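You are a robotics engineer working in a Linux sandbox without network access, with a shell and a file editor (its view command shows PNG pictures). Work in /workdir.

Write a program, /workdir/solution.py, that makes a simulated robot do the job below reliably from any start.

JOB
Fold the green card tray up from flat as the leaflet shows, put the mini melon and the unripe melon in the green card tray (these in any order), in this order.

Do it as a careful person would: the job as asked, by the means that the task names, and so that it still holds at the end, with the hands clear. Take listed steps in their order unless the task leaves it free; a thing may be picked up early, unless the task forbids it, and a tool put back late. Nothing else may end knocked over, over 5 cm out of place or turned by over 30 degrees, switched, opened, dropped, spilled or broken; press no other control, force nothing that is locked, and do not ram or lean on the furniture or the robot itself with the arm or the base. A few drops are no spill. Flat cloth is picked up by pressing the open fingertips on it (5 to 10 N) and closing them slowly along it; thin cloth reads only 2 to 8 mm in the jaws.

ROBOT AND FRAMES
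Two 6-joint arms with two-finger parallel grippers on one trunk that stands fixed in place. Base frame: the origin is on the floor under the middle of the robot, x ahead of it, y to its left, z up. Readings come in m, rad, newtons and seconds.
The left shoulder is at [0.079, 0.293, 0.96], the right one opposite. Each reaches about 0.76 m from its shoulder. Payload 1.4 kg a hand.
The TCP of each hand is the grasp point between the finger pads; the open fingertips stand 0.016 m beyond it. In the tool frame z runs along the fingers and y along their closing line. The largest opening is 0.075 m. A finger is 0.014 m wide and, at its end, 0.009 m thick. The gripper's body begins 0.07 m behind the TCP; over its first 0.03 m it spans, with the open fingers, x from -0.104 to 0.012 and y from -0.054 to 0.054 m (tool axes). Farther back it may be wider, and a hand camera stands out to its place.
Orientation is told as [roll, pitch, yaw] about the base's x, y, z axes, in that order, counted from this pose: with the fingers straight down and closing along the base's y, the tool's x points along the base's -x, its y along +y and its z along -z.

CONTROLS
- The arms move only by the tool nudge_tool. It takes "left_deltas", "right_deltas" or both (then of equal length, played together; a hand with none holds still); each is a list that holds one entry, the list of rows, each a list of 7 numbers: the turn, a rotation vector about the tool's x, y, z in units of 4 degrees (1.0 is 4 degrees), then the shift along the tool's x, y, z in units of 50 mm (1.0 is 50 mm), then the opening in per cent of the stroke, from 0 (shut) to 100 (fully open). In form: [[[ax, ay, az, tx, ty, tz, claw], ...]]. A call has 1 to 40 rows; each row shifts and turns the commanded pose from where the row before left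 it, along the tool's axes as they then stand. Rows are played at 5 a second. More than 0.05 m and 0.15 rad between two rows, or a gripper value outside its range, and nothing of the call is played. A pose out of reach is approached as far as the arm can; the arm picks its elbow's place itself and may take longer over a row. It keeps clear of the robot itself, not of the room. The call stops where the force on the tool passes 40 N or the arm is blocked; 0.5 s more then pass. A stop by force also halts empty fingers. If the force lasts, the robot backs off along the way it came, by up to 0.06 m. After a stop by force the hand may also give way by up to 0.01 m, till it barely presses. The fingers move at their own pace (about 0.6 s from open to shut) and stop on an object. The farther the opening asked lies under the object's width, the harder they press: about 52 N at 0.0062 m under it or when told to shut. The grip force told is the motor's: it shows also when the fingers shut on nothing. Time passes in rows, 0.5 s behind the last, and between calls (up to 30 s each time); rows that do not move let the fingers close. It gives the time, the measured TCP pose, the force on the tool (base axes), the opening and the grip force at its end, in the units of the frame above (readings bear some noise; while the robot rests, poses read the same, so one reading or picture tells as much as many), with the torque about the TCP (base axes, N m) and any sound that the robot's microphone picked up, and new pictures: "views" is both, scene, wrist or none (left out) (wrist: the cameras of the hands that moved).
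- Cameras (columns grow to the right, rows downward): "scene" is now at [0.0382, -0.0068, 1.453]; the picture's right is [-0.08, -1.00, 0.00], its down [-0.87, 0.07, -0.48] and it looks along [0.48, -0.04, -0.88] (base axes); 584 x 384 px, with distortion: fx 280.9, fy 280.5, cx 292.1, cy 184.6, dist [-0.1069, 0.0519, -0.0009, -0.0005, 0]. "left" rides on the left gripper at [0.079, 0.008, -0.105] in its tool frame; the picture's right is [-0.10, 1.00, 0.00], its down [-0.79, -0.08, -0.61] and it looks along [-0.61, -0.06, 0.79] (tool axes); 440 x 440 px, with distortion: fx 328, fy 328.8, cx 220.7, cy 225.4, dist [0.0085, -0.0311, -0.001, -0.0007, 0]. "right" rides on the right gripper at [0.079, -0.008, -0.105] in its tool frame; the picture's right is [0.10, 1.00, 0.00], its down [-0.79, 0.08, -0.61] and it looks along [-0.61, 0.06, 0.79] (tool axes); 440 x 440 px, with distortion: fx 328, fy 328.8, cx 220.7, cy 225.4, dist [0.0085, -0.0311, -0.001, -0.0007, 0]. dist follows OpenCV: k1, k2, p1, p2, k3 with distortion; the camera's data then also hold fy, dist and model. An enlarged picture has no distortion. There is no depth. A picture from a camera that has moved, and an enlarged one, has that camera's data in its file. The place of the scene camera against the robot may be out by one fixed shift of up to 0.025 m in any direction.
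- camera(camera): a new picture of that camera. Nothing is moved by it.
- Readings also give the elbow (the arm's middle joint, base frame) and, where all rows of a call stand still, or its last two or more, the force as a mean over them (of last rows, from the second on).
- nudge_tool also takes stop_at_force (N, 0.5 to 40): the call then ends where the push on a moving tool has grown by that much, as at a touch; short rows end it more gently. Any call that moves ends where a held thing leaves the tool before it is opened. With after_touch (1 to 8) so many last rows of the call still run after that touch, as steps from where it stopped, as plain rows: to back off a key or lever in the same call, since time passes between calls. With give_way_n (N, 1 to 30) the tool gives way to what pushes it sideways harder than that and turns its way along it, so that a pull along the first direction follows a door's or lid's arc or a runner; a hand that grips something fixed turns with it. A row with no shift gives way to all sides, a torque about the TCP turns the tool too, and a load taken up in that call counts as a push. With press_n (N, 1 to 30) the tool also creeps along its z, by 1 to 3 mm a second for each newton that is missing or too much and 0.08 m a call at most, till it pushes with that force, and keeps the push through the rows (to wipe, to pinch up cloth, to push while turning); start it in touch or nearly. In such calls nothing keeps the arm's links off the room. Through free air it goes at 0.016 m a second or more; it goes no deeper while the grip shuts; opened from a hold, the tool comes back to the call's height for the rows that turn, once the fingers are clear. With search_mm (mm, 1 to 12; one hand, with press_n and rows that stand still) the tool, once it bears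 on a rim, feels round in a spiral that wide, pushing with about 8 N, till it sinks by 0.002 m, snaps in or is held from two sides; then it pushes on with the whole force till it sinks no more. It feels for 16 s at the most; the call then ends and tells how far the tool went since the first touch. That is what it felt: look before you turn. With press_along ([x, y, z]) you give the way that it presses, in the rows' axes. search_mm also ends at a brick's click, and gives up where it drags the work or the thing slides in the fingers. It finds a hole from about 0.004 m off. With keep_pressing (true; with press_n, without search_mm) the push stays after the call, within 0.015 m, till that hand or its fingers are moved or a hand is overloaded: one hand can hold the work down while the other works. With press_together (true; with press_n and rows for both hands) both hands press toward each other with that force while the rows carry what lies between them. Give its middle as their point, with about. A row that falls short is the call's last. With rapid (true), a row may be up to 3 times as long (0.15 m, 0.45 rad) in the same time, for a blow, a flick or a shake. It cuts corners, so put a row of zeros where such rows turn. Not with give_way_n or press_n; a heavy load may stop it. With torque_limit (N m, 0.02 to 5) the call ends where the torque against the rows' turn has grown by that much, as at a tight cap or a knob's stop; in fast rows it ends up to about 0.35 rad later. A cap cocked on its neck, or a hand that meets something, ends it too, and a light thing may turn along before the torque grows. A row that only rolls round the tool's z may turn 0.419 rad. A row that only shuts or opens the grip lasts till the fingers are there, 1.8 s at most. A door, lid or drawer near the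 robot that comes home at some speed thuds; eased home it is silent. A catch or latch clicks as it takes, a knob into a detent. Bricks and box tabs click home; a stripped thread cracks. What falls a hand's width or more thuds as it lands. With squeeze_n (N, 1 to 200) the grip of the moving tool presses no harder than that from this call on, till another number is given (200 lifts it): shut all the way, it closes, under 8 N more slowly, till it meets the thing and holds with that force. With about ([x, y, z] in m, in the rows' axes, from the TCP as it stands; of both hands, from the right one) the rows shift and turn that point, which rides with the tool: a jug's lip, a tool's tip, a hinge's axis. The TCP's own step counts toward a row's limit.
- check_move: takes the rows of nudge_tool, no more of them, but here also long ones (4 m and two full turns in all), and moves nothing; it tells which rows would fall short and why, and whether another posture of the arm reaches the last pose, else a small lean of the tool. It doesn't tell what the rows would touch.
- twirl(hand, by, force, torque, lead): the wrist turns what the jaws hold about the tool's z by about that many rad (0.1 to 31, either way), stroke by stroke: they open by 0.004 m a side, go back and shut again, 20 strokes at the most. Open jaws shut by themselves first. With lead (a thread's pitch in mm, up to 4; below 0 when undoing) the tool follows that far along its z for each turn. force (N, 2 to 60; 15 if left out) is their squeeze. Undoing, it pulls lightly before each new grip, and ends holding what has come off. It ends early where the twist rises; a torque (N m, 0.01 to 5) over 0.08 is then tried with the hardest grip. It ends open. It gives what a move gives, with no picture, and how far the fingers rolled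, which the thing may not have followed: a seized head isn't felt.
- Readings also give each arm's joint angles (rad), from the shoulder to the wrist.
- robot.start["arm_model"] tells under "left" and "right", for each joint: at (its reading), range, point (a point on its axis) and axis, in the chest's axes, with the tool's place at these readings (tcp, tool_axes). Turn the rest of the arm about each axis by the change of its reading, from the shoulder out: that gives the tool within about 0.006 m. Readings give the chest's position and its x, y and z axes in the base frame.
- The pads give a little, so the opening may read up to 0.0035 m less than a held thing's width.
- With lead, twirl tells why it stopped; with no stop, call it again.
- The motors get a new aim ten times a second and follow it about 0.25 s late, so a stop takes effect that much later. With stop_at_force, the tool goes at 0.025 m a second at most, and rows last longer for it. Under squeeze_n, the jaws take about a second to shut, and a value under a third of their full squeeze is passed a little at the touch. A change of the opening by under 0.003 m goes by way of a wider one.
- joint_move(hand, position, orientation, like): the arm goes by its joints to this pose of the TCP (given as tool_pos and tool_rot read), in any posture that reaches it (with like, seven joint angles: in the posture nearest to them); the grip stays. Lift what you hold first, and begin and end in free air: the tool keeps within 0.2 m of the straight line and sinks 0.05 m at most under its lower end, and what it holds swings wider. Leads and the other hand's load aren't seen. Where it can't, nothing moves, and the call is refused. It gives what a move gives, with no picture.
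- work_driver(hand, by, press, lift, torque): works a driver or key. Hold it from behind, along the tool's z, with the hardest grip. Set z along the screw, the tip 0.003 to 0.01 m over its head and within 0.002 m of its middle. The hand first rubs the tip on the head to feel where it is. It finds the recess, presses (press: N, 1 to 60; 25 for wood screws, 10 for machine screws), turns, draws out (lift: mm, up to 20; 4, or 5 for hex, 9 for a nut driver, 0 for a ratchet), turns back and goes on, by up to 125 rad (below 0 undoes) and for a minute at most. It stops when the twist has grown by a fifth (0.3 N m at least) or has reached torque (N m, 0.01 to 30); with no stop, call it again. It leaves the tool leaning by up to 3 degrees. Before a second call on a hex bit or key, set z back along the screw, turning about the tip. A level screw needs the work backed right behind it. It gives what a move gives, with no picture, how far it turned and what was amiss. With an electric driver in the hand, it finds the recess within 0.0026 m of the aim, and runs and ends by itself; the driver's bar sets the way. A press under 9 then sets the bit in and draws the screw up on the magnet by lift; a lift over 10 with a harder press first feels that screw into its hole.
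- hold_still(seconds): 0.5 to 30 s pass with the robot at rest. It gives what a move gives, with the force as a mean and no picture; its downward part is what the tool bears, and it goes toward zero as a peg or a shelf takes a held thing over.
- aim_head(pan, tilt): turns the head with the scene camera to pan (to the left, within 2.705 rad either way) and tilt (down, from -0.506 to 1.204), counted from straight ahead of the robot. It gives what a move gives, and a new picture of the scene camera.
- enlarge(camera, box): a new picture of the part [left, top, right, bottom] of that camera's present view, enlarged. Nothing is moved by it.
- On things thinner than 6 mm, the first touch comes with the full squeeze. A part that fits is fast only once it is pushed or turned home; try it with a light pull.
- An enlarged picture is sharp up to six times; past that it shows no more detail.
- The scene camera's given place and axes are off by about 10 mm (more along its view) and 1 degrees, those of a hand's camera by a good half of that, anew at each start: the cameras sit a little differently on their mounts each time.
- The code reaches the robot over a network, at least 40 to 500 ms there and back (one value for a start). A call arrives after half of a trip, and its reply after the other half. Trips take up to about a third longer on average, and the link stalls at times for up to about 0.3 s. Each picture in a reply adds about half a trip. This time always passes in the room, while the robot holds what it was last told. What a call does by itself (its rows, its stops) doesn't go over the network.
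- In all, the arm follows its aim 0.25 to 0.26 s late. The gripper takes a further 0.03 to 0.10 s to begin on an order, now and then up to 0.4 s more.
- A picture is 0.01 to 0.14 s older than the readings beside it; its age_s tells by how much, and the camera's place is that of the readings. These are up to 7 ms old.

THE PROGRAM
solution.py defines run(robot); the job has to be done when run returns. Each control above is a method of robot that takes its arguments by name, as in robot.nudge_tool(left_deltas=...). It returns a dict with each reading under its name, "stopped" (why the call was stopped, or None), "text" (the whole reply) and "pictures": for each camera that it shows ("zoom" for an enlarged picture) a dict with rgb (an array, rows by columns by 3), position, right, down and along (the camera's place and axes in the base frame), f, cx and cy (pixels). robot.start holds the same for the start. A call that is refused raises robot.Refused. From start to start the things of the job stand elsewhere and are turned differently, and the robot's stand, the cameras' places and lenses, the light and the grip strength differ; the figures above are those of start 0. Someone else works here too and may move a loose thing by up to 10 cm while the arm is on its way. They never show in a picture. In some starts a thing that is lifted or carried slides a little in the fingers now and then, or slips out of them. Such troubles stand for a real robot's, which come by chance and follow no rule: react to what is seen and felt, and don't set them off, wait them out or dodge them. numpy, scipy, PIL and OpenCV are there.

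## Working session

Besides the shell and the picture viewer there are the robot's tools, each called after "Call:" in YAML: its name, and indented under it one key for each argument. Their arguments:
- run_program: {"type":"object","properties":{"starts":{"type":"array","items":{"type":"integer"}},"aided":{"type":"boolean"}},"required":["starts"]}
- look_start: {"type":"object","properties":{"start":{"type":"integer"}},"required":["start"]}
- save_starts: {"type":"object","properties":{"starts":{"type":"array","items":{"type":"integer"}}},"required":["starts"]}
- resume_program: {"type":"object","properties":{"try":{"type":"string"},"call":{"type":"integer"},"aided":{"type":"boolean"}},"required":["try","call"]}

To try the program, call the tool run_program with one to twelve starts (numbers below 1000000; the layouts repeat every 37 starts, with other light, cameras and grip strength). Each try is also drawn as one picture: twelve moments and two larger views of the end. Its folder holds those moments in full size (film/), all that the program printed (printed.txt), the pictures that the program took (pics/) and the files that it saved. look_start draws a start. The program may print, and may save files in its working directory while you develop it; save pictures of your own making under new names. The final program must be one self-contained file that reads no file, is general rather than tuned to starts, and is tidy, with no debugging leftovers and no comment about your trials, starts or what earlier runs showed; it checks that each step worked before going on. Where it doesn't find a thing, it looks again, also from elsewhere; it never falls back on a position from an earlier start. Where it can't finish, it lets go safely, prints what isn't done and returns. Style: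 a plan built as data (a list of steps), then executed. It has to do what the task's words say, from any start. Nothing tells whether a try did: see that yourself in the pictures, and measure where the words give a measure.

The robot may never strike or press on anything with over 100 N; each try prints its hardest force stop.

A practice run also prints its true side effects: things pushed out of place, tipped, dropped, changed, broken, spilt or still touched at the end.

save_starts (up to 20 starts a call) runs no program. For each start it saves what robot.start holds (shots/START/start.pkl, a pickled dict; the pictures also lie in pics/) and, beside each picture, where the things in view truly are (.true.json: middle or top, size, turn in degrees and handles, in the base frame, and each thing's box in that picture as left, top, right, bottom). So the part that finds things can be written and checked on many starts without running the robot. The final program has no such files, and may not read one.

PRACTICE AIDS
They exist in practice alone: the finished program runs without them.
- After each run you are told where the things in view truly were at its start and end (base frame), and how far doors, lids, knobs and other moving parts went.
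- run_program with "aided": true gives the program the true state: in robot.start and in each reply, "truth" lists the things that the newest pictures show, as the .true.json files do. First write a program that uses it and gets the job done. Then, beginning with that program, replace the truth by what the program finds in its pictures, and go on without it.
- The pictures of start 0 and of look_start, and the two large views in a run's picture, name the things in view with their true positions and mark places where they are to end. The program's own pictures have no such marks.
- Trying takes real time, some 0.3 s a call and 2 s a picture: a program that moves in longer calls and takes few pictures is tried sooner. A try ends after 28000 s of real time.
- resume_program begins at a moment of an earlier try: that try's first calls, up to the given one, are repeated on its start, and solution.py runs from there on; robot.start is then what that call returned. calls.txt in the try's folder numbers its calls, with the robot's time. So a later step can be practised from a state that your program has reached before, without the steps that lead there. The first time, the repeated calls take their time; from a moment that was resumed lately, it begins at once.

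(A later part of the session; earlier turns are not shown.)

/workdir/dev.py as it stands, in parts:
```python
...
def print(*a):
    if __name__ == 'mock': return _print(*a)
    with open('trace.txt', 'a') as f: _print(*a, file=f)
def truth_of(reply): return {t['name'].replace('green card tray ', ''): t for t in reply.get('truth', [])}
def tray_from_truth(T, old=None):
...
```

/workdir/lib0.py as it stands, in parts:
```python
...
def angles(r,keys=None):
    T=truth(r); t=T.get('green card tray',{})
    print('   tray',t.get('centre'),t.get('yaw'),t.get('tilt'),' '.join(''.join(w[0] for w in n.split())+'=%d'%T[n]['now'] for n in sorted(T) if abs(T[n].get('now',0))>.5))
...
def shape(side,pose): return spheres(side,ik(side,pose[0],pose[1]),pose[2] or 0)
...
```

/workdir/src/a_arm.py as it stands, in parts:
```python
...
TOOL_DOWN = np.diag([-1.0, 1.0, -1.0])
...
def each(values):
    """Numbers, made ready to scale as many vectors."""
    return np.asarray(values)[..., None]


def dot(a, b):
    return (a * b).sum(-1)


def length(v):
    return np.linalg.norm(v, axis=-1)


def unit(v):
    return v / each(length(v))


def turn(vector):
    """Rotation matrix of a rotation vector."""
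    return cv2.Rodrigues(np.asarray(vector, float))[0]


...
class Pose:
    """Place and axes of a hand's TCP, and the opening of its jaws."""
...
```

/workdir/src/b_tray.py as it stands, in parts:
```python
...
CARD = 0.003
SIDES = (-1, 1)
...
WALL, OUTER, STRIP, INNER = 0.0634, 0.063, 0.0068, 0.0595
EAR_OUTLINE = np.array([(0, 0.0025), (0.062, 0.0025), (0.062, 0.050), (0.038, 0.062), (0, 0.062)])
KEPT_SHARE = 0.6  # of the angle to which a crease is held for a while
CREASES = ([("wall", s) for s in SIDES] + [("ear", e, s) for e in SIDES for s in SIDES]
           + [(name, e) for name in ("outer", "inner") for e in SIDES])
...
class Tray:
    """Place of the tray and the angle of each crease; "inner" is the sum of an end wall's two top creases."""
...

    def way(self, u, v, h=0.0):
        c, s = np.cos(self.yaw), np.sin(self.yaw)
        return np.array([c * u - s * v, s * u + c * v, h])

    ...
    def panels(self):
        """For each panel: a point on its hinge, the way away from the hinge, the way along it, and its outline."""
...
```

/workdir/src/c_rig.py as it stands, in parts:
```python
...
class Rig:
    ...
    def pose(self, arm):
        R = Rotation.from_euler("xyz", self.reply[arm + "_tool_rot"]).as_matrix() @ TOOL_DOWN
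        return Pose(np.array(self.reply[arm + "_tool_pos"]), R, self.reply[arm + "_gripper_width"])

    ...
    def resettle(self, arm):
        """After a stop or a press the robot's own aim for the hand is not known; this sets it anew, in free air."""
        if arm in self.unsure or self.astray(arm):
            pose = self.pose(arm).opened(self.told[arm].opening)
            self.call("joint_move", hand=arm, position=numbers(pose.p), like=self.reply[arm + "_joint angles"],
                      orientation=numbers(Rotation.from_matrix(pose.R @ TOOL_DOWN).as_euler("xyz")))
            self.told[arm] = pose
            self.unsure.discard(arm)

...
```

View /workdir/v/a.png

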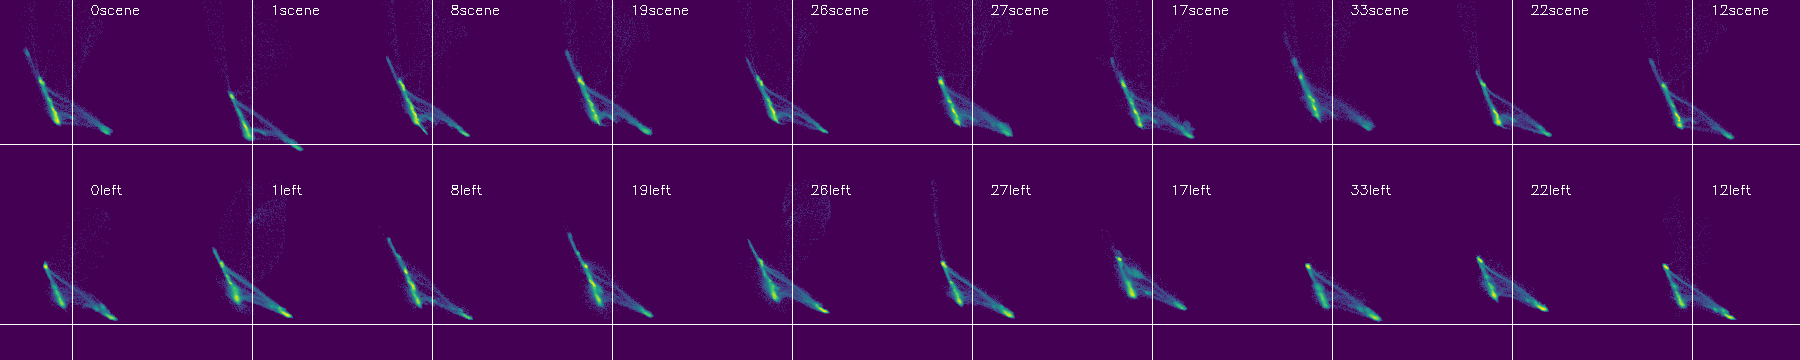

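View /workdir/v/b.png

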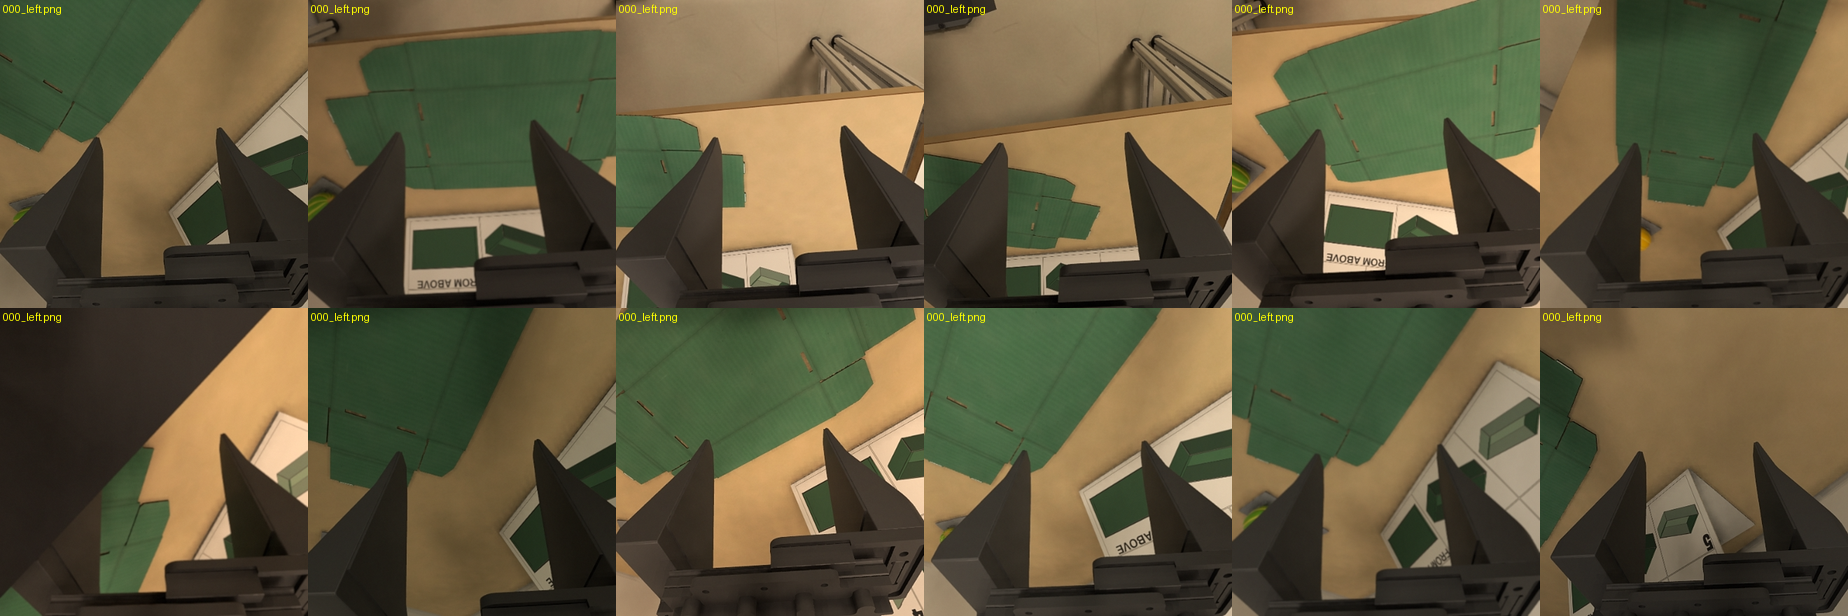

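```bash
cd /workdir && cat > src/e_see.py <<'E'
# ------------------------------------------------------------------ seeing

GREEN, WARM = 0.11, 0.2  # log colour ratios, against grey, from which a pixel is card or else table and cut edge
PROFILE_STEP = 0.0005
CUT_EDGES = {"wall": (1,), "ear": (0, 1, 2, 3), "outer": (0, 2), "strip": (0, 2), "inner": (0, 1, 2)}
CREASE_RANGES = {"wall": (0, 110), "ear": (-36, 120), "outer": (0, 96), "inner": (-6, 182)}


def colour_ratios(rgb):
    """Per pixel, in logarithms: green over red, red over blue, and brightness."""
    red, green, blue = np.moveaxis(np.log(cv2.GaussianBlur(rgb.astype(np.float32), (0, 0), 0.8) + 6), -1, 0)
    return np.dstack([green - red, red - blue, green])


def colour_cast(picture):
    """The ratios of grey in a camera: the robot, which is in every picture, is the least warm of what is not green."""
    ratios = colour_ratios(picture["rgb"]).reshape(-1, 3)
    ratios = ratios[ratios[:, 0] < 0]
    return np.median(ratios[ratios[:, 1] < np.percentile(ratios[:, 1], 25)], 0) * np.float32([1, 1, 0])


@dataclass
class View:
    """A picture without distortion and its camera, which may be off by a shift and a turn about the pivot."""
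    ratios: np.ndarray
    f: float
    centre: np.ndarray
    position: np.ndarray
    R: np.ndarray
    pivot: np.ndarray
    doubt: np.ndarray

    @classmethod
    def of(cls, picture, cast, doubt):
        rgb, f, centre = picture["rgb"], picture["f"], np.array([picture["cx"], picture["cy"]])
        lens = np.array([[f, 0, centre[0]], [0, picture.get("fy", f), centre[1]], [0, 0, 1]])
        plain = np.array([[f, 0, centre[0]], [0, f, centre[1]], [0, 0, 1]])
        ratios = cv2.undistort(colour_ratios(rgb) - cast, lens, np.array(picture.get("dist", np.zeros(5)), float), None, plain)
        position, R = np.array(picture["position"]), np.column_stack([picture[way] for way in ("right", "down", "along")])
        return cls(ratios, f, centre, position, Rotation.from_matrix(R).as_matrix(), position, np.repeat(doubt, 3))

    def moved(self, error):
        spin, pivot = turn(error[3:]), self.pivot + error[:3]
        return replace(self, position=pivot + spin @ (self.position - self.pivot), R=spin @ self.R, pivot=pivot)

    def project(self, points):
        """Pixels of points, and the pixels that a metre spans there."""
        local = (points - self.position) @ self.R
        scale = self.f / np.maximum(local[..., 2], 1e-3)
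        return self.centre + local[..., :2] * each(scale), scale

    def rays(self, pixels):
        return np.concatenate([(pixels - self.centre) / self.f, np.ones_like(pixels[..., :1])], -1) @ self.R.T

    def at_height(self, pixels, height):
        rays = self.rays(pixels)
        return self.position + rays * each((height - self.position[2]) / rays[..., 2])

    def sample(self, pixels, image=None):
        """Values at a table of pixels; zero, which is grey, outside the picture."""
        return cv2.remap(self.ratios if image is None else image, np.clip(pixels, -9, 9999).astype(np.float32), None, cv2.INTER_LINEAR)

    def card_map(self):
        """1 where the picture shows green card, -1 where it shows the table, 0 where something else hides them."""
        greenness, warmth = self.ratios[..., 0], self.ratios[..., 1]
        return np.float32((greenness > 2 * GREEN) & (warmth < WARM)) - ((greenness < 0) & (warmth > WARM))


class Card:
    """The panels as prisms, each in its own axes, and points along the rims of their faces."""
    names = list(Tray(0, 0, 0).panels())

    def __init__(self):
        planes, cut, rims = [], [], []
        for index, (name, (*_, outline)) in enumerate(Tray(0, 0, 0).panels().items()):
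            sides = list(zip(outline, np.roll(outline, -1, 0)))
            normals = [unit(np.array([b[1] - a[1], a[0] - b[0], 0])) for a, b in sides]
            planes.append([[*n, n[:2] @ a] for n, (a, _) in zip(normals, sides)] + [[0, 0, s, CARD / 2] for s in (1, -1, 1)][:7 - len(sides)])
            cut.append([k in CUT_EDGES.get(name[0], ()) for k in range(7)])
            for (a, b), s in product(sides, SIDES):
                count = int(np.ceil(length(b - a) / 0.006))
                rims += [[index, *a + (b - a) * (k + 0.5) / count, s * CARD / 2, *unit(b - a), 0] for k in range(count)]
        self.planes, self.cut, rims = np.array(planes), np.array(cut), np.array(rims)
        self.panel, self.point, self.tangent = rims[:, 0].astype(int), rims[:, 1:4], rims[:, 4:]

    @staticmethod
    def frames(tray):
        hinge, rising, along = (np.array(column) for column in list(zip(*tray.panels().values()))[:3])
        return hinge, np.stack([rising, along, np.cross(rising, along)], -1)

    def place(self, frames, chosen):
        hinge, R = (values[self.panel[chosen]] for values in frames)
        return hinge + (R @ each(self.point[chosen]))[..., 0], (R @ each(self.tangent[chosen]))[..., 0]

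    def cast(self, frames, origin, rays):
        """For each ray the panel that it meets first (else -1), and whether it meets green there."""
        hinge, R = frames
        normals = self.planes[..., :3] @ np.swapaxes(R, 1, 2)
        slope = (rays @ normals.reshape(-1, 3).T).reshape(len(rays), -1, 7) + 1e-12
        reach = (self.planes[..., 3] + dot(normals, (hinge - origin)[:, None])) / slope
        entering = np.where(slope < 0, reach, 0)
        enter, leave = entering.max(-1), np.where(slope > 0, reach, np.inf).min(-1)
        first, ray = np.where(enter < leave, enter, np.inf).argmin(1), np.arange(len(rays))
        met = (enter < leave)[ray, first]
        return np.where(met, first, -1), met & ~self.cut[first, entering[ray, first].argmax(-1)]

    def borders(self, tray, view, panels=None):
        """The rim points at which the view should show green give way to table or cut edge: (index, pixel, normal, scale)."""
        frames = self.frames(tray)
        chosen = np.flatnonzero(np.isin(self.panel, [self.names.index(name) for name in panels or self.names]))
        points, tangents = self.place(frames, chosen)
        pixels, scale = view.project(points)
        along = view.project(points + tangents * 0.001)[0] - pixels
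        normals = unit(along[:, ::-1] * [1, -1] + 1e-9)
        shown = (pixels > 3).all(1) & (pixels < np.array(view.ratios.shape[1::-1]) - 3).all(1) & (length(along) > 0.0003 * scale)
        chosen, pixels, normals, scale = (values[shown] for values in (chosen, pixels, normals, scale))
        if not len(chosen):
            return chosen, pixels, normals, scale
        (behind, green_behind), (ahead, green_ahead) = (
            self.cast(frames, view.position, view.rays(pixels + normals * each(s * 0.001 * scale))) for s in SIDES)
        border = (green_behind != green_ahead) & ((behind == self.panel[chosen]) | (ahead == self.panel[chosen]))
        return tuple(values[border] for values in (chosen, pixels, normals * each(np.where(green_behind, 1, -1)), scale))


MODEL = Card()


def border_offsets(view, pixels, normals, scale, reach):
    """How far out from each point the picture's nearest such border lies (else infinite), and whether the spot is hidden."""
    if not len(pixels):
        return np.zeros(0), np.zeros(0, bool)
    count = int(reach / PROFILE_STEP) + 3
    offsets = np.arange(-count, count + 1) * PROFILE_STEP
    greenness, warmth, _ = np.moveaxis(view.sample(pixels[:, None] + each(each(scale) * offsets) * normals[:, None]), -1, 0)
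    card, brown = (greenness > 2 * GREEN) & (warmth < WARM), (greenness < GREEN / 2) & (warmth > WARM)
    before, after = greenness[:, 3:-4] - GREEN, greenness[:, 4:-3] - GREEN
    found = (before > 0) & (after <= 0) & card[:, :-7] & (brown[:, 7:] | brown[:, 6:-1])
    where = np.where(found, offsets[3:-4] + PROFILE_STEP * before / np.maximum(before - after, 1e-6), np.inf)
    hidden = ~(card | brown)[:, [count - 4, count + 4]].all(1)
    return where[np.arange(len(where)), np.abs(where).argmin(1)], hidden


def agreement(tray, views, panels=None, tolerance=0.002):
    """The length of border, in points, that the views bear out, and that they should."""
    borne, due = 0.0, 0.0
    for view in views:
        offsets, hidden = border_offsets(view, *MODEL.borders(tray, view, panels)[1:], 3 * tolerance)
        fits = np.exp(-0.5 * (offsets / tolerance) ** 2)
        borne, due = borne + fits.sum(), due + np.maximum(fits, ~hidden).sum()
    return borne, due


def merit(tray, views, panels=None, tolerance=0.002):
    borne, due = agreement(tray, views, panels, tolerance)
    return borne - 0.4 * due


def refine(tray, doubt, views, errors, reaches):
    """Fits the tray's place and creases and the cameras' errors to the borders; doubt tells how far each may be off."""
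    prior = np.concatenate([tray.numbers(), np.zeros(6 * len(views))])
    doubt = np.concatenate([doubt, *(view.doubt for view in views)])
    x, size = np.concatenate([tray.numbers(), *errors]), len(tray.numbers())

    def state(x):
        return Tray.of(x[:size]), [view.moved(error) for view, error in zip(views, x[size:].reshape(-1, 6))]

    def misfits(x, matches):
        tray, views = state(x)
        frames = MODEL.frames(tray)
        return np.concatenate([dot(view.project(MODEL.place(frames, chosen)[0])[0] - target, normals)
                               for view, (chosen, target, normals) in zip(views, matches)])

    for reach in reaches:
        now, matches = state(x), []
        for view in now[1]:
            chosen, pixels, normals, scale = MODEL.borders(now[0], view)
            offsets, _ = border_offsets(view, pixels, normals, scale, reach)
            chosen, pixels, normals, scale, offsets = (v[np.isfinite(offsets)] for v in (chosen, pixels, normals, scale, offsets))
            matches.append((chosen, pixels + normals * each(offsets * scale), normals / each(scale)))
        misfit = misfits(x, matches)
        slopes = np.column_stack([(misfits(x + 1e-5 * way, matches) - misfit) / 1e-5 for way in np.eye(len(x))])
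        step = np.zeros(len(x))
        for _ in range(4):
            weight = 1 / (1 + ((misfit + slopes @ step) / (reach / 4)) ** 2) ** 2 / max(reach / 2, 0.0015) ** 2
            knowledge = slopes.T @ (slopes * each(weight)) + np.diag(doubt ** -2.0)
            step = np.linalg.solve(knowledge, (prior - x) / doubt ** 2 - slopes.T @ (weight * misfit))
        x = x + step
    return Tray.of(x[:size]), x[size:].reshape(-1, 6), np.sqrt(np.diag(np.linalg.inv(knowledge)))
E
python3 - <<'E'
import re
s=open('/workdir/src/b_tray.py').read()
s=s.replace('''    def way(self, u, v, h=0.0):''','''    @classmethod
    def of(cls, numbers):
        return cls(*numbers[:3], dict(zip(CREASES, numbers[3:])))

    def numbers(self):
        return np.array([self.x, self.y, self.yaw, *(self.angles[crease] for crease in CREASES)])

    def way(self, u, v, h=0.0):''')
open('/workdir/src/b_tray.py','w').write(s)
E
cat > vlib.py <<'E'
import sys, glob, json, pickle, time, types
src=''.join(open(f).read() for f in sorted(glob.glob('/workdir/src/*.py')))+open('/workdir/dev.py').read()
G={'__name__':'mock'}; sys.modules['mock']=types.ModuleType('mock'); exec(compile(src,'all.py','exec'),G); open('/workdir/all.py','w').write(src)
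globals().update({k:v for k,v in G.items() if not k.startswith('__') and k!='print'})
def load(path):
    j=json.load(open(path[:-4]+'.json')); j['rgb']=cv2.imread(path)[...,::-1].copy(); return j
def things(n): return {t['name'].replace('green card tray ',''):t for c in('scene','left','right') for t in json.load(open(f'/workdir/shots/{n}/pics/000_{c}.true.json'))['things']}
def start(n): return pickle.load(open(f'/workdir/shots/{n}/start.pkl','rb'))
def picture_of(view):
    g=view.ratios[...,2]; r=g-view.ratios[...,0]; b=r-view.ratios[...,1]
    return np.clip(np.exp(np.dstack([b,g,r]))-6,0,255).astype('u1')
def overlay(view,tray,scale=1,text=''):
    im=cv2.resize(picture_of(view),None,fx=scale,fy=scale)
    ch,px,nr,sc=MODEL.borders(tray,view); off,hid=border_offsets(view,px,nr,sc,.006)
    for p,o,h in zip(px,off,hid):
        c=(0,255,255) if abs(o)<.0015 else (255,128,0) if h else (0,0,255)
        cv2.circle(im,tuple((((p+.5)*scale-.5)*8).astype(int)),10,c,-1,cv2.LINE_AA,3)
    cv2.putText(im,text,(4,16),0,.5,(255,255,255),1); return im
def montage(ims,cols,out='/workdir/v/a.png'):
    H=max(i.shape[0] for i in ims); W=max(i.shape[1] for i in ims); ims=[np.pad(i,((0,H-i.shape[0]),(0,W-i.shape[1]),(0,0))) for i in ims]
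    ims+=[ims[0]*0]*(-len(ims)%cols); cv2.imwrite(out,np.vstack([np.hstack(ims[i:i+cols]) for i in range(0,len(ims),cols)]))
def pose_of(r,arm): return Pose(np.array(r[arm+'_tool_pos']),Rotation.from_euler('xyz',r[arm+'_tool_rot']).as_matrix()@TOOL_DOWN,r[arm+'_gripper_width'])
E
cat > t1.py <<'E'
from vlib import *
ims=[]
for n in range(0,37,3):
    st=start(n); tray=tray_from_truth(things(n)); out=f'{n:2d}'
    for c in ('scene','left'):
        pic=st['pictures'][c]; v=View.of(pic,colour_cast(pic),(.012,.017) if c=='scene' else (.005,.06))
        if c!='scene': v.pivot=pose_of(st,c).tip
        t0=time.time(); t,e,sd=refine(tray,np.full(13,1e-5),[v],np.zeros((1,6)),[.03,.03,.02,.012,.008,.005,.003,.003])
        m=v.moved(e[0]); b,d=agreement(t,[m]); out+=f' | {c} {(e[0,:3]*1e3).round()} {np.degrees(e[0,3:]).round(1)} {b:.0f}/{d:.0f} {time.time()-t0:.2f}s'
        if n<18: ims.append(overlay(m,t,1,str(n)))
    print(out)
montage(ims,4)
E
python3 t1.py
```

```text
 0 | scene [-1. -1. -0.] [-0.1  0.1 -0. ] 0/136 0.13s | left [-0. -1.  2.] [-2.9 -2.  -0.3] 113/147 0.08s
 3 | scene [0. 0. 0.] [0. 0. 0.] 0/372 0.13s | left [ 7.  1. -4.] [ 0.6 -3.  -1.1] 129/173 0.11s
 6 | scene [-5. -1.  8.] [-0.2  0.4 -0.3] 39/179 0.14s | left [-8. -1.  4.] [ 1.7 -3.8 -0.6] 168/225 0.13s
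 9 | scene [-1. -1. -0.] [-0.2  0.2 -0.1] 2/352 0.13s | left [-0.  0.  0.] [ 0.2 -0.2 -0.9] 3/85 0.06s
12 | scene [-0. -1. -0.] [-0.   0.1 -0.5] 4/221 0.13s | left [-1. -0.  1.] [-0.5 -1.6  1.5] 124/160 0.10s
15 | scene [4. 4. 2.] [ 0.5 -0.6 -0.2] 15/360 0.13s | left [-2. -6.  4.] [-1.1  0.9  1.6] 256/366 0.15s
18 | scene [0. 0. 0.] [0. 0. 0.] 0/440 0.13s | left [ 1. -1. -2.] [ 2.6  0.2 -3.3] 82/126 0.10s
21 | scene [5. 3. 6.] [ 0.6 -0.6 -0.7] 45/324 0.14s | left [-1.  2.  2.] [ 5.6 -1.1 -1.9] 61/111 0.09s
24 | scene [-1. -1. -0.] [-0.1  0.1 -0. ] 14/292 0.13s | left [-3.  1.  3.] [-1.2  1.5 -3.7] 159/219 0.11s
27 | scene [-6. -8.  6.] [-0.7  0.5  0.4] 117/240 0.13s | left [-6. -0.  7.] [ 1.9  0.5 -2.2] 182/234 0.16s
30 | scene [ 4. -2.  0.] [-0.3 -0.5 -0.1] 1/345 0.26s | left [-3.  2.  6.] [ 1.  -0.9  2.8] 121/188 0.22s
33 | scene [0. 0. 0.] [0. 0. 0.] 0/357 0.25s | left [-1.  1. -1.] [ 2.2  1.7 -1.9] 117/195 0.17s
36 | scene [0. 0. 0.] [0. 0. 0.] 0/316 0.17s | left [-3.  1.  1.] [-1.  -0.9  3. ] 105/169 0.14s
```

View /workdir/v/a.png

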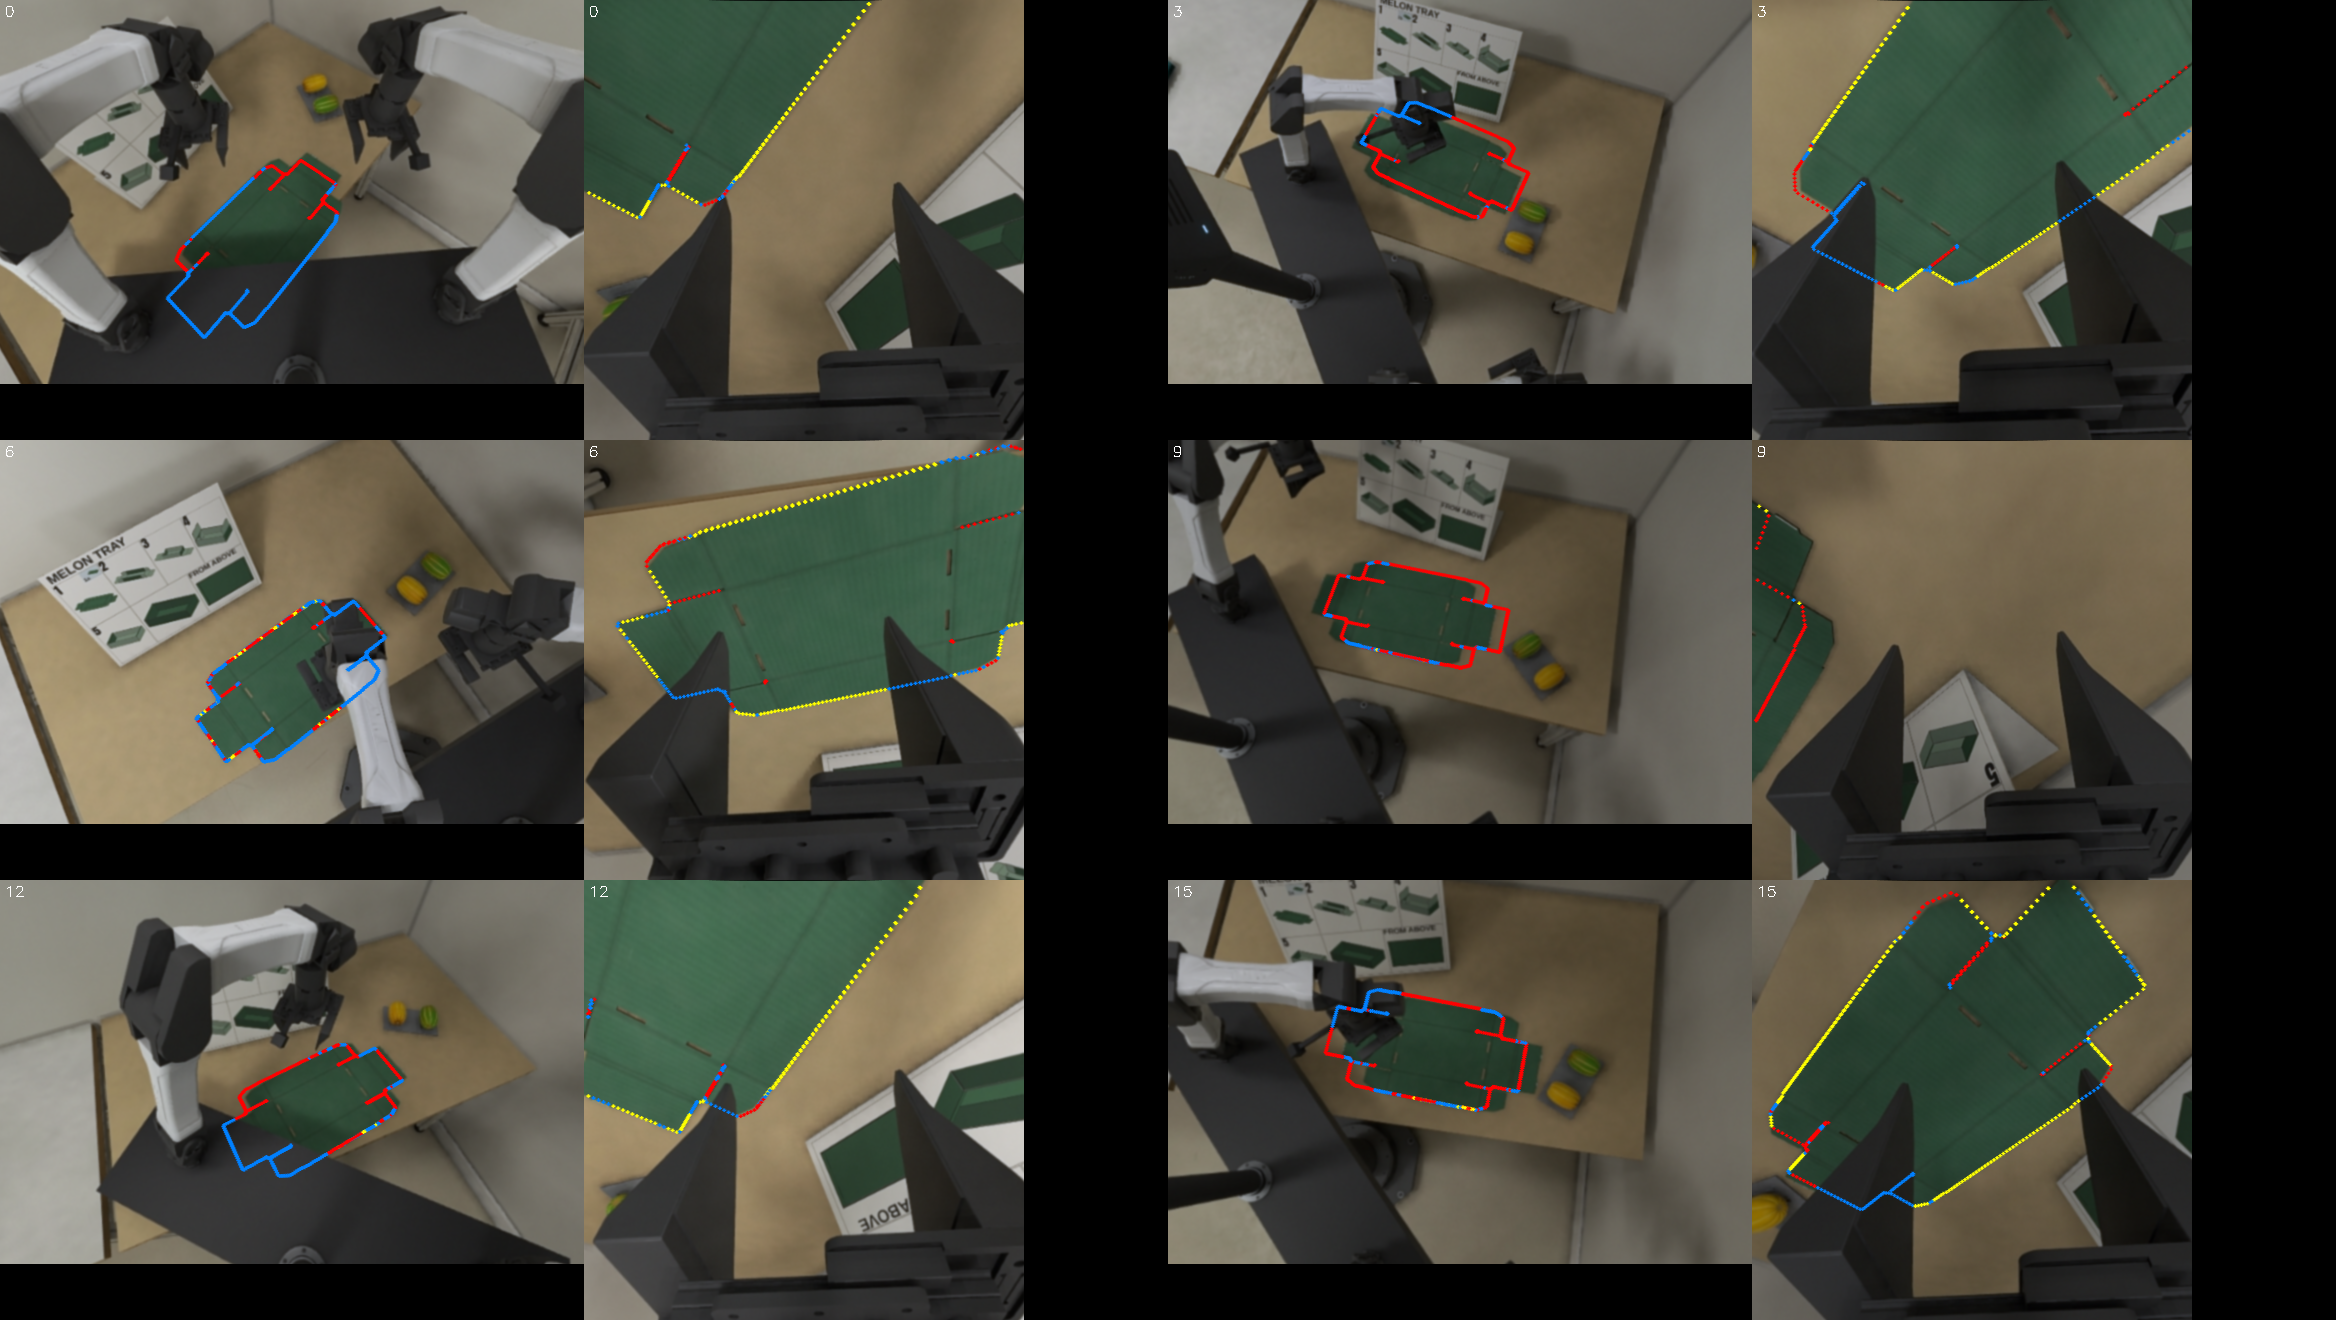

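```bash
cd /workdir && python3 - <<'E'
s=open('src/e_see.py').read()
s=s.replace("PROFILE_STEP = 0.0005\n","")
s=s.replace('''        (behind, green_behind), (ahead, green_ahead) = (
            self.cast(frames, view.position, view.rays(pixels + normals * each(s * 0.001 * scale))) for s in SIDES)
        border = (green_behind != green_ahead) & ((behind == self.panel[chosen]) | (ahead == self.panel[chosen]))
''','''        probe, own = normals * each(np.maximum(0.0014 * scale, 2.0)), self.panel[chosen]
        (behind, green_behind), (ahead, green_ahead) = (self.cast(frames, view.position, view.rays(pixels + s * probe)) for s in SIDES)
        facing = dot(frames[1][own, :, 2], view.position - frames[0][own]) * self.point[chosen, 2] > 0
        border = (green_behind != green_ahead) & ((behind == own) | (ahead == own)) & (facing | (np.where(green_behind, behind, ahead) != own))
''')
a=s.index("    count = int(reach / PROFILE_STEP)"); b=s.index("def agreement")
s=s[:a]+'''    count = int(reach * np.median(scale)) + 5
    offsets = np.arange(-count, count + 1)
    greenness, warmth, _ = np.moveaxis(view.sample(pixels[:, None] + each(offsets) * normals[:, None]), -1, 0)
    card, brown = (greenness > 1.5 * GREEN) & (warmth < 1.5 * WARM), (greenness < GREEN) & (warmth > WARM)
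    before, after = greenness[:, 3:-4] - GREEN, greenness[:, 4:-3] - GREEN
    found = (before > 0) & (after <= 0) & (card[:, :-7] | card[:, 2:-5]) & (brown[:, 7:] | brown[:, 5:-2])
    where = np.where(found, offsets[3:-4] + before / np.maximum(before - after, 1e-6), np.inf) / each(scale)
    hidden = ~(card | brown)[:, [count - 4, count + 4]].all(1)
    return where[np.arange(len(where)), np.abs(where).argmin(1)], hidden


'''+s[b:]
open('src/e_see.py','w').write(s)
E
cat > t1.py <<'E'
from vlib import *
ims=[]; res={}
for n in range(0,37):
    st=start(n); tray=tray_from_truth(things(n)); out=f'{n:2d}'
    for c in ('scene','left'):
        pic=st['pictures'][c]; v=View.of(pic,colour_cast(pic),(.012,.017) if c=='scene' else (.005,.06))
        if c!='scene': v.pivot=pose_of(st,c).tip
        t0=time.time(); t,e,sd=refine(tray,np.full(13,1e-5),[v],np.zeros((1,6)),[.04,.03,.02,.012,.008,.005,.003,.003])
        m=v.moved(e[0]); b,d=agreement(t,[m]); out+=f' | {c} {(e[0,:3]*1e3).round()} {np.degrees(e[0,3:]).round(1)} {b:.0f}/{d:.0f}'
        if c=='left' and b>100:
            ch,px,nr,sc=MODEL.borders(t,m); off,_=border_offsets(m,px,nr,sc,.006)
            for i,o in zip(ch,off):
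                if abs(o)<.006: res.setdefault((MODEL.names[MODEL.panel[i]][0],)+tuple((MODEL.point[i,:2]*1e3).round().astype(int).tolist()),[]).append(o*1e3)
    if n%3==0: print(out)
for k in sorted(res):
    if len(res[k])>8 and (k[0]!='wall' or k[2]%4==1) and k[2]>=0: print(k,f'{np.median(res[k]):.1f}',end='; ')
E
python3 t1.py
```

```text
 0 | scene [-11.   9.  -2.] [0.6 0.8 0. ] 138/170 | left [-1. -1.  2.] [-2.8 -2.2 -0.3] 67/79
 3 | scene [ 3. -3.  6.] [ 0.2 -0.7 -0.7] 163/218 | left [ 7.  2. -3.] [ 0.5 -2.9 -1.2] 103/126
 6 | scene [-4. -6. -4.] [ 0.1  0.3 -0.1] 128/166 | left [-8. -1.  4.] [ 1.8 -3.8 -0.6] 133/161
 9 | scene [-16. -21.   3.] [-0.3 -1.6 -1. ] 205/257 | left [-0.  0.  0.] [-0.  0. -1.] 4/58
12 | scene [-14.   4.  10.] [ 0.8  0.4 -0.8] 151/192 | left [-0. -0.  1.] [-0.5 -1.5  1.7] 73/90
15 | scene [-2. -1. 23.] [ 1.3 -0.1 -0.8] 109/209 | left [-2. -6.  4.] [-1.2  0.8  1.6] 170/212
18 | scene [-3. -7.  3.] [-1.1 -0.1 -0.1] 121/188 | left [ 1. -1. -2.] [ 2.6  0.1 -3.4] 78/92
21 | scene [-9. 13. 21.] [ 1.3 -0.5 -0.5] 171/212 | left [0. 0. 2.] [ 4.2 -1.9 -2.8] 39/62
24 | scene [ -0. -20.  -4.] [ 0.1 -1.2 -0.2] 141/185 | left [-3.  1.  3.] [-1.2  1.5 -3.7] 122/143
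27 | scene [-7. -8.  9.] [-0.7  0.4  0.4] 117/156 | left [-6.  1.  7.] [ 1.7  0.5 -2.2] 131/154
30 | scene [5. 1. 7.] [ 0.3 -1.1  0.3] 97/136 | left [-2.  3.  8.] [ 0.9 -0.5  2.9] 124/152
33 | scene [-4.  8.  2.] [1.1 0.6 0.2] 107/147 | left [-0. -0. -3.] [ 2.6  1.4 -1.9] 80/94
36 | scene [-10.  -4.  18.] [ 0.6  0.5 -0.1] 127/176 | left [-3.  1.  2.] [-0.9 -0.9  3. ] 98/118
('ear', 3, 62) -0.7; ('ear', 8, 62) -1.1; ('ear', 14, 62) -1.4; ('ear', 19, 62) -1.6; ('ear', 24, 62) -2.0; ('ear', 30, 62) -2.2; ('ear', 35, 62) -2.7; ('ear', 40, 61) -2.4; ('ear', 45, 58) -2.3; ('ear', 50, 56) -2.6; ('ear', 55, 54) -2.7; ('ear', 60, 51) -2.9; ('ear', 62, 5) -1.4; ('ear', 62, 11) 0.1; ('ear', 62, 17) 0.2; ('ear', 62, 23) 0.2; ('ear', 62, 29) 0.2; ('ear', 62, 35) 0.2; ('ear', 62, 41) 0.3; ('ear', 62, 47) -1.4; ('inner', 3, 64) 0.6; ('inner', 9, 64) 0.4; ('inner', 15, 64) 0.4; ('inner', 21, 64) 0.2; ('inner', 27, 64) -0.1; ('inner', 33, 64) -0.2; ('inner', 39, 64) -0.4; ('inner', 45, 64) -0.7; ('inner', 51, 64) -1.0; ('inner', 57, 64) -1.8; ('inner', 60, 3) -0.2; ('inner', 60, 9) -0.2; ('inner', 60, 15) -0.2; ('inner', 60, 21) 0.1; ('inner', 60, 26) 1.4; ('inner', 60, 32) 1.3; ('inner', 60, 38) 1.3; ('inner', 60, 44) 1.5; ('inner', 60, 50) 0.4; ('inner', 60, 56) -0.3; ('inner', 60, 62) -1.1; ('outer', 60, 70) -0.7; ('outer', 63, 68) -0.5; ('strip', 2, 64) 1.1; ('strip', 5, 64) 0.6; ('wall', 63, 9) -0.1; ('wall', 63, 21) 0.0; ('wall', 63, 33) 0.1; ('wall', 63, 45) 0.0; ('wall', 63, 57) 0.0; ('wall', 63, 69) -0.0; ('wall', 63, 81) 0.0; ('wall', 63, 93) 0.0; ('wall', 63, 105) 0.0; ('wall', 63, 117) -0.8; 
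```

```bash
cd /workdir && python3 - <<'E'
s=open('src/b_tray.py').read()
s=s.replace("(0.062, 0.050), (0.038, 0.062), (0, 0.062)]","(0.062, 0.047), (0.039, 0.059), (0, 0.0617)]")
open('src/b_tray.py','w').write(s)
E
cat >> vlib.py <<'E'
def frames_of(run):
    """(call number, camera, picture, reply, true tray) for each picture of a run"""
    L=pickle.load(open(f'/workdir/runs/{run}/log.pkl','rb')); files=sorted(f for f in glob.glob(f'/workdir/runs/{run}/pics/*.png') if '/000_' not in f)
    calls=[(i+1,c,k,r) for i,(c,k,r,_) in enumerate(L) if c in('camera','enlarge')]; files=files[len(files)-len(calls):]; tray=None; out=[]
    for (i,c,k,r),f in zip(calls,files):
        tray=tray_from_truth(truth_of(r),tray); out.append((i,k['camera'],load(f),r,tray))
    return out
E
cat > t2.py <<'E'
from vlib import *
run='044_start58'; st=start(58); cast={c:colour_cast(st['pictures'][c]) for c in st['pictures']}; ims=[]
for i,c,pic,r,tray in frames_of(run):
    if c=='scene': continue
    v=View.of(pic,cast[c],(.005,.06)); v.pivot=pose_of(r,c).tip
    t,e,sd=refine(tray,np.r_[np.full(3,1e-5),np.full(10,.02)],[v],np.zeros((1,6)),[.02,.02,.012,.008,.005,.003,.003])
    m=v.moved(e[0]); b,d=agreement(t,[m]); print(i,c,(e[0,:3]*1e3).round(),np.degrees(e[0,3:]).round(1),f'{b:.0f}/{d:.0f}',(sd[13:16]*1e3).round(1),np.degrees(sd[16:]).round(1))
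    ims.append(overlay(m,t,1,str(i)))
montage(ims,4)
E
python3 t2.py
```

```text
15 left [5. 2. 1.] [-2.3  0.1 -2.5] 20/47 [2.7 4.3 4.8] [1.3 3.2 0.9]
31 right [-4. -3. -1.] [-0.2  2.4 -0.6] 20/20 [2.7 3.8 4.8] [2.8 1.3 0.6]
42 right [-0. -0. -0.] [0.1 0.4 0. ] 25/25 [2.9 4.4 4.5] [3.2 1.6 0.5]
56 left [ 1.  2. -7.] [ 3.2  0.4 -1.3] 102/113 [2.7 3.9 2.3] [0.7 1.7 0.2]
66 left [ 4.  2. -1.] [ 2.3  1.2 -2.2] 48/57 [1.4 2.8 3.8] [1.4 1.1 0.3]
75 right [ 1. -6.  5.] [2.  2.5 0.7] 104/109 [0.7 1.4 2.2] [1.1 0.7 0.3]
88 right [ 1.  0. -0.] [-0.2  0.2  0.2] 39/73 [1.5 4.8 4.8] [3.1 1.5 0.7]
95 right [ 2. -5.  8.] [ 1.2  1.7 -0.2] 73/102 [1.  1.4 2.5] [2.3 1.  0.4]
102 right [ 0. -3.  7.] [2.6 2.2 0.7] 104/108 [0.8 1.2 2.2] [0.9 0.7 0.3]
108 right [ 0. -4.  2.] [-0.5  0.8  2.2] 30/61 [1.2 3.6 3.9] [2.9 2.3 1.1]
118 right [ 0. -0.  2.] [ 1.4  1.5 -0.4] 90/98 [0.7 1.  2. ] [0.9 0.8 0.5]
127 right [-0. -2.  4.] [1.6 2.6 0.3] 105/106 [1.1 0.9 1.8] [0.7 0.7 0.2]
133 right [0. 1. 3.] [2.1 0.4 0.5] 56/62 [0.7 0.5 1.4] [0.6 1.1 0.4]
135 right [1. 1. 2.] [2.1 0.3 0.5] 58/64 [0.7 0.5 1.2] [0.5 1.1 0.4]
137 right [1. 1. 2.] [ 1.5 -0.6 -0.5] 35/42 [1.9 0.7 3.3] [0.7 2.4 0.5]
```

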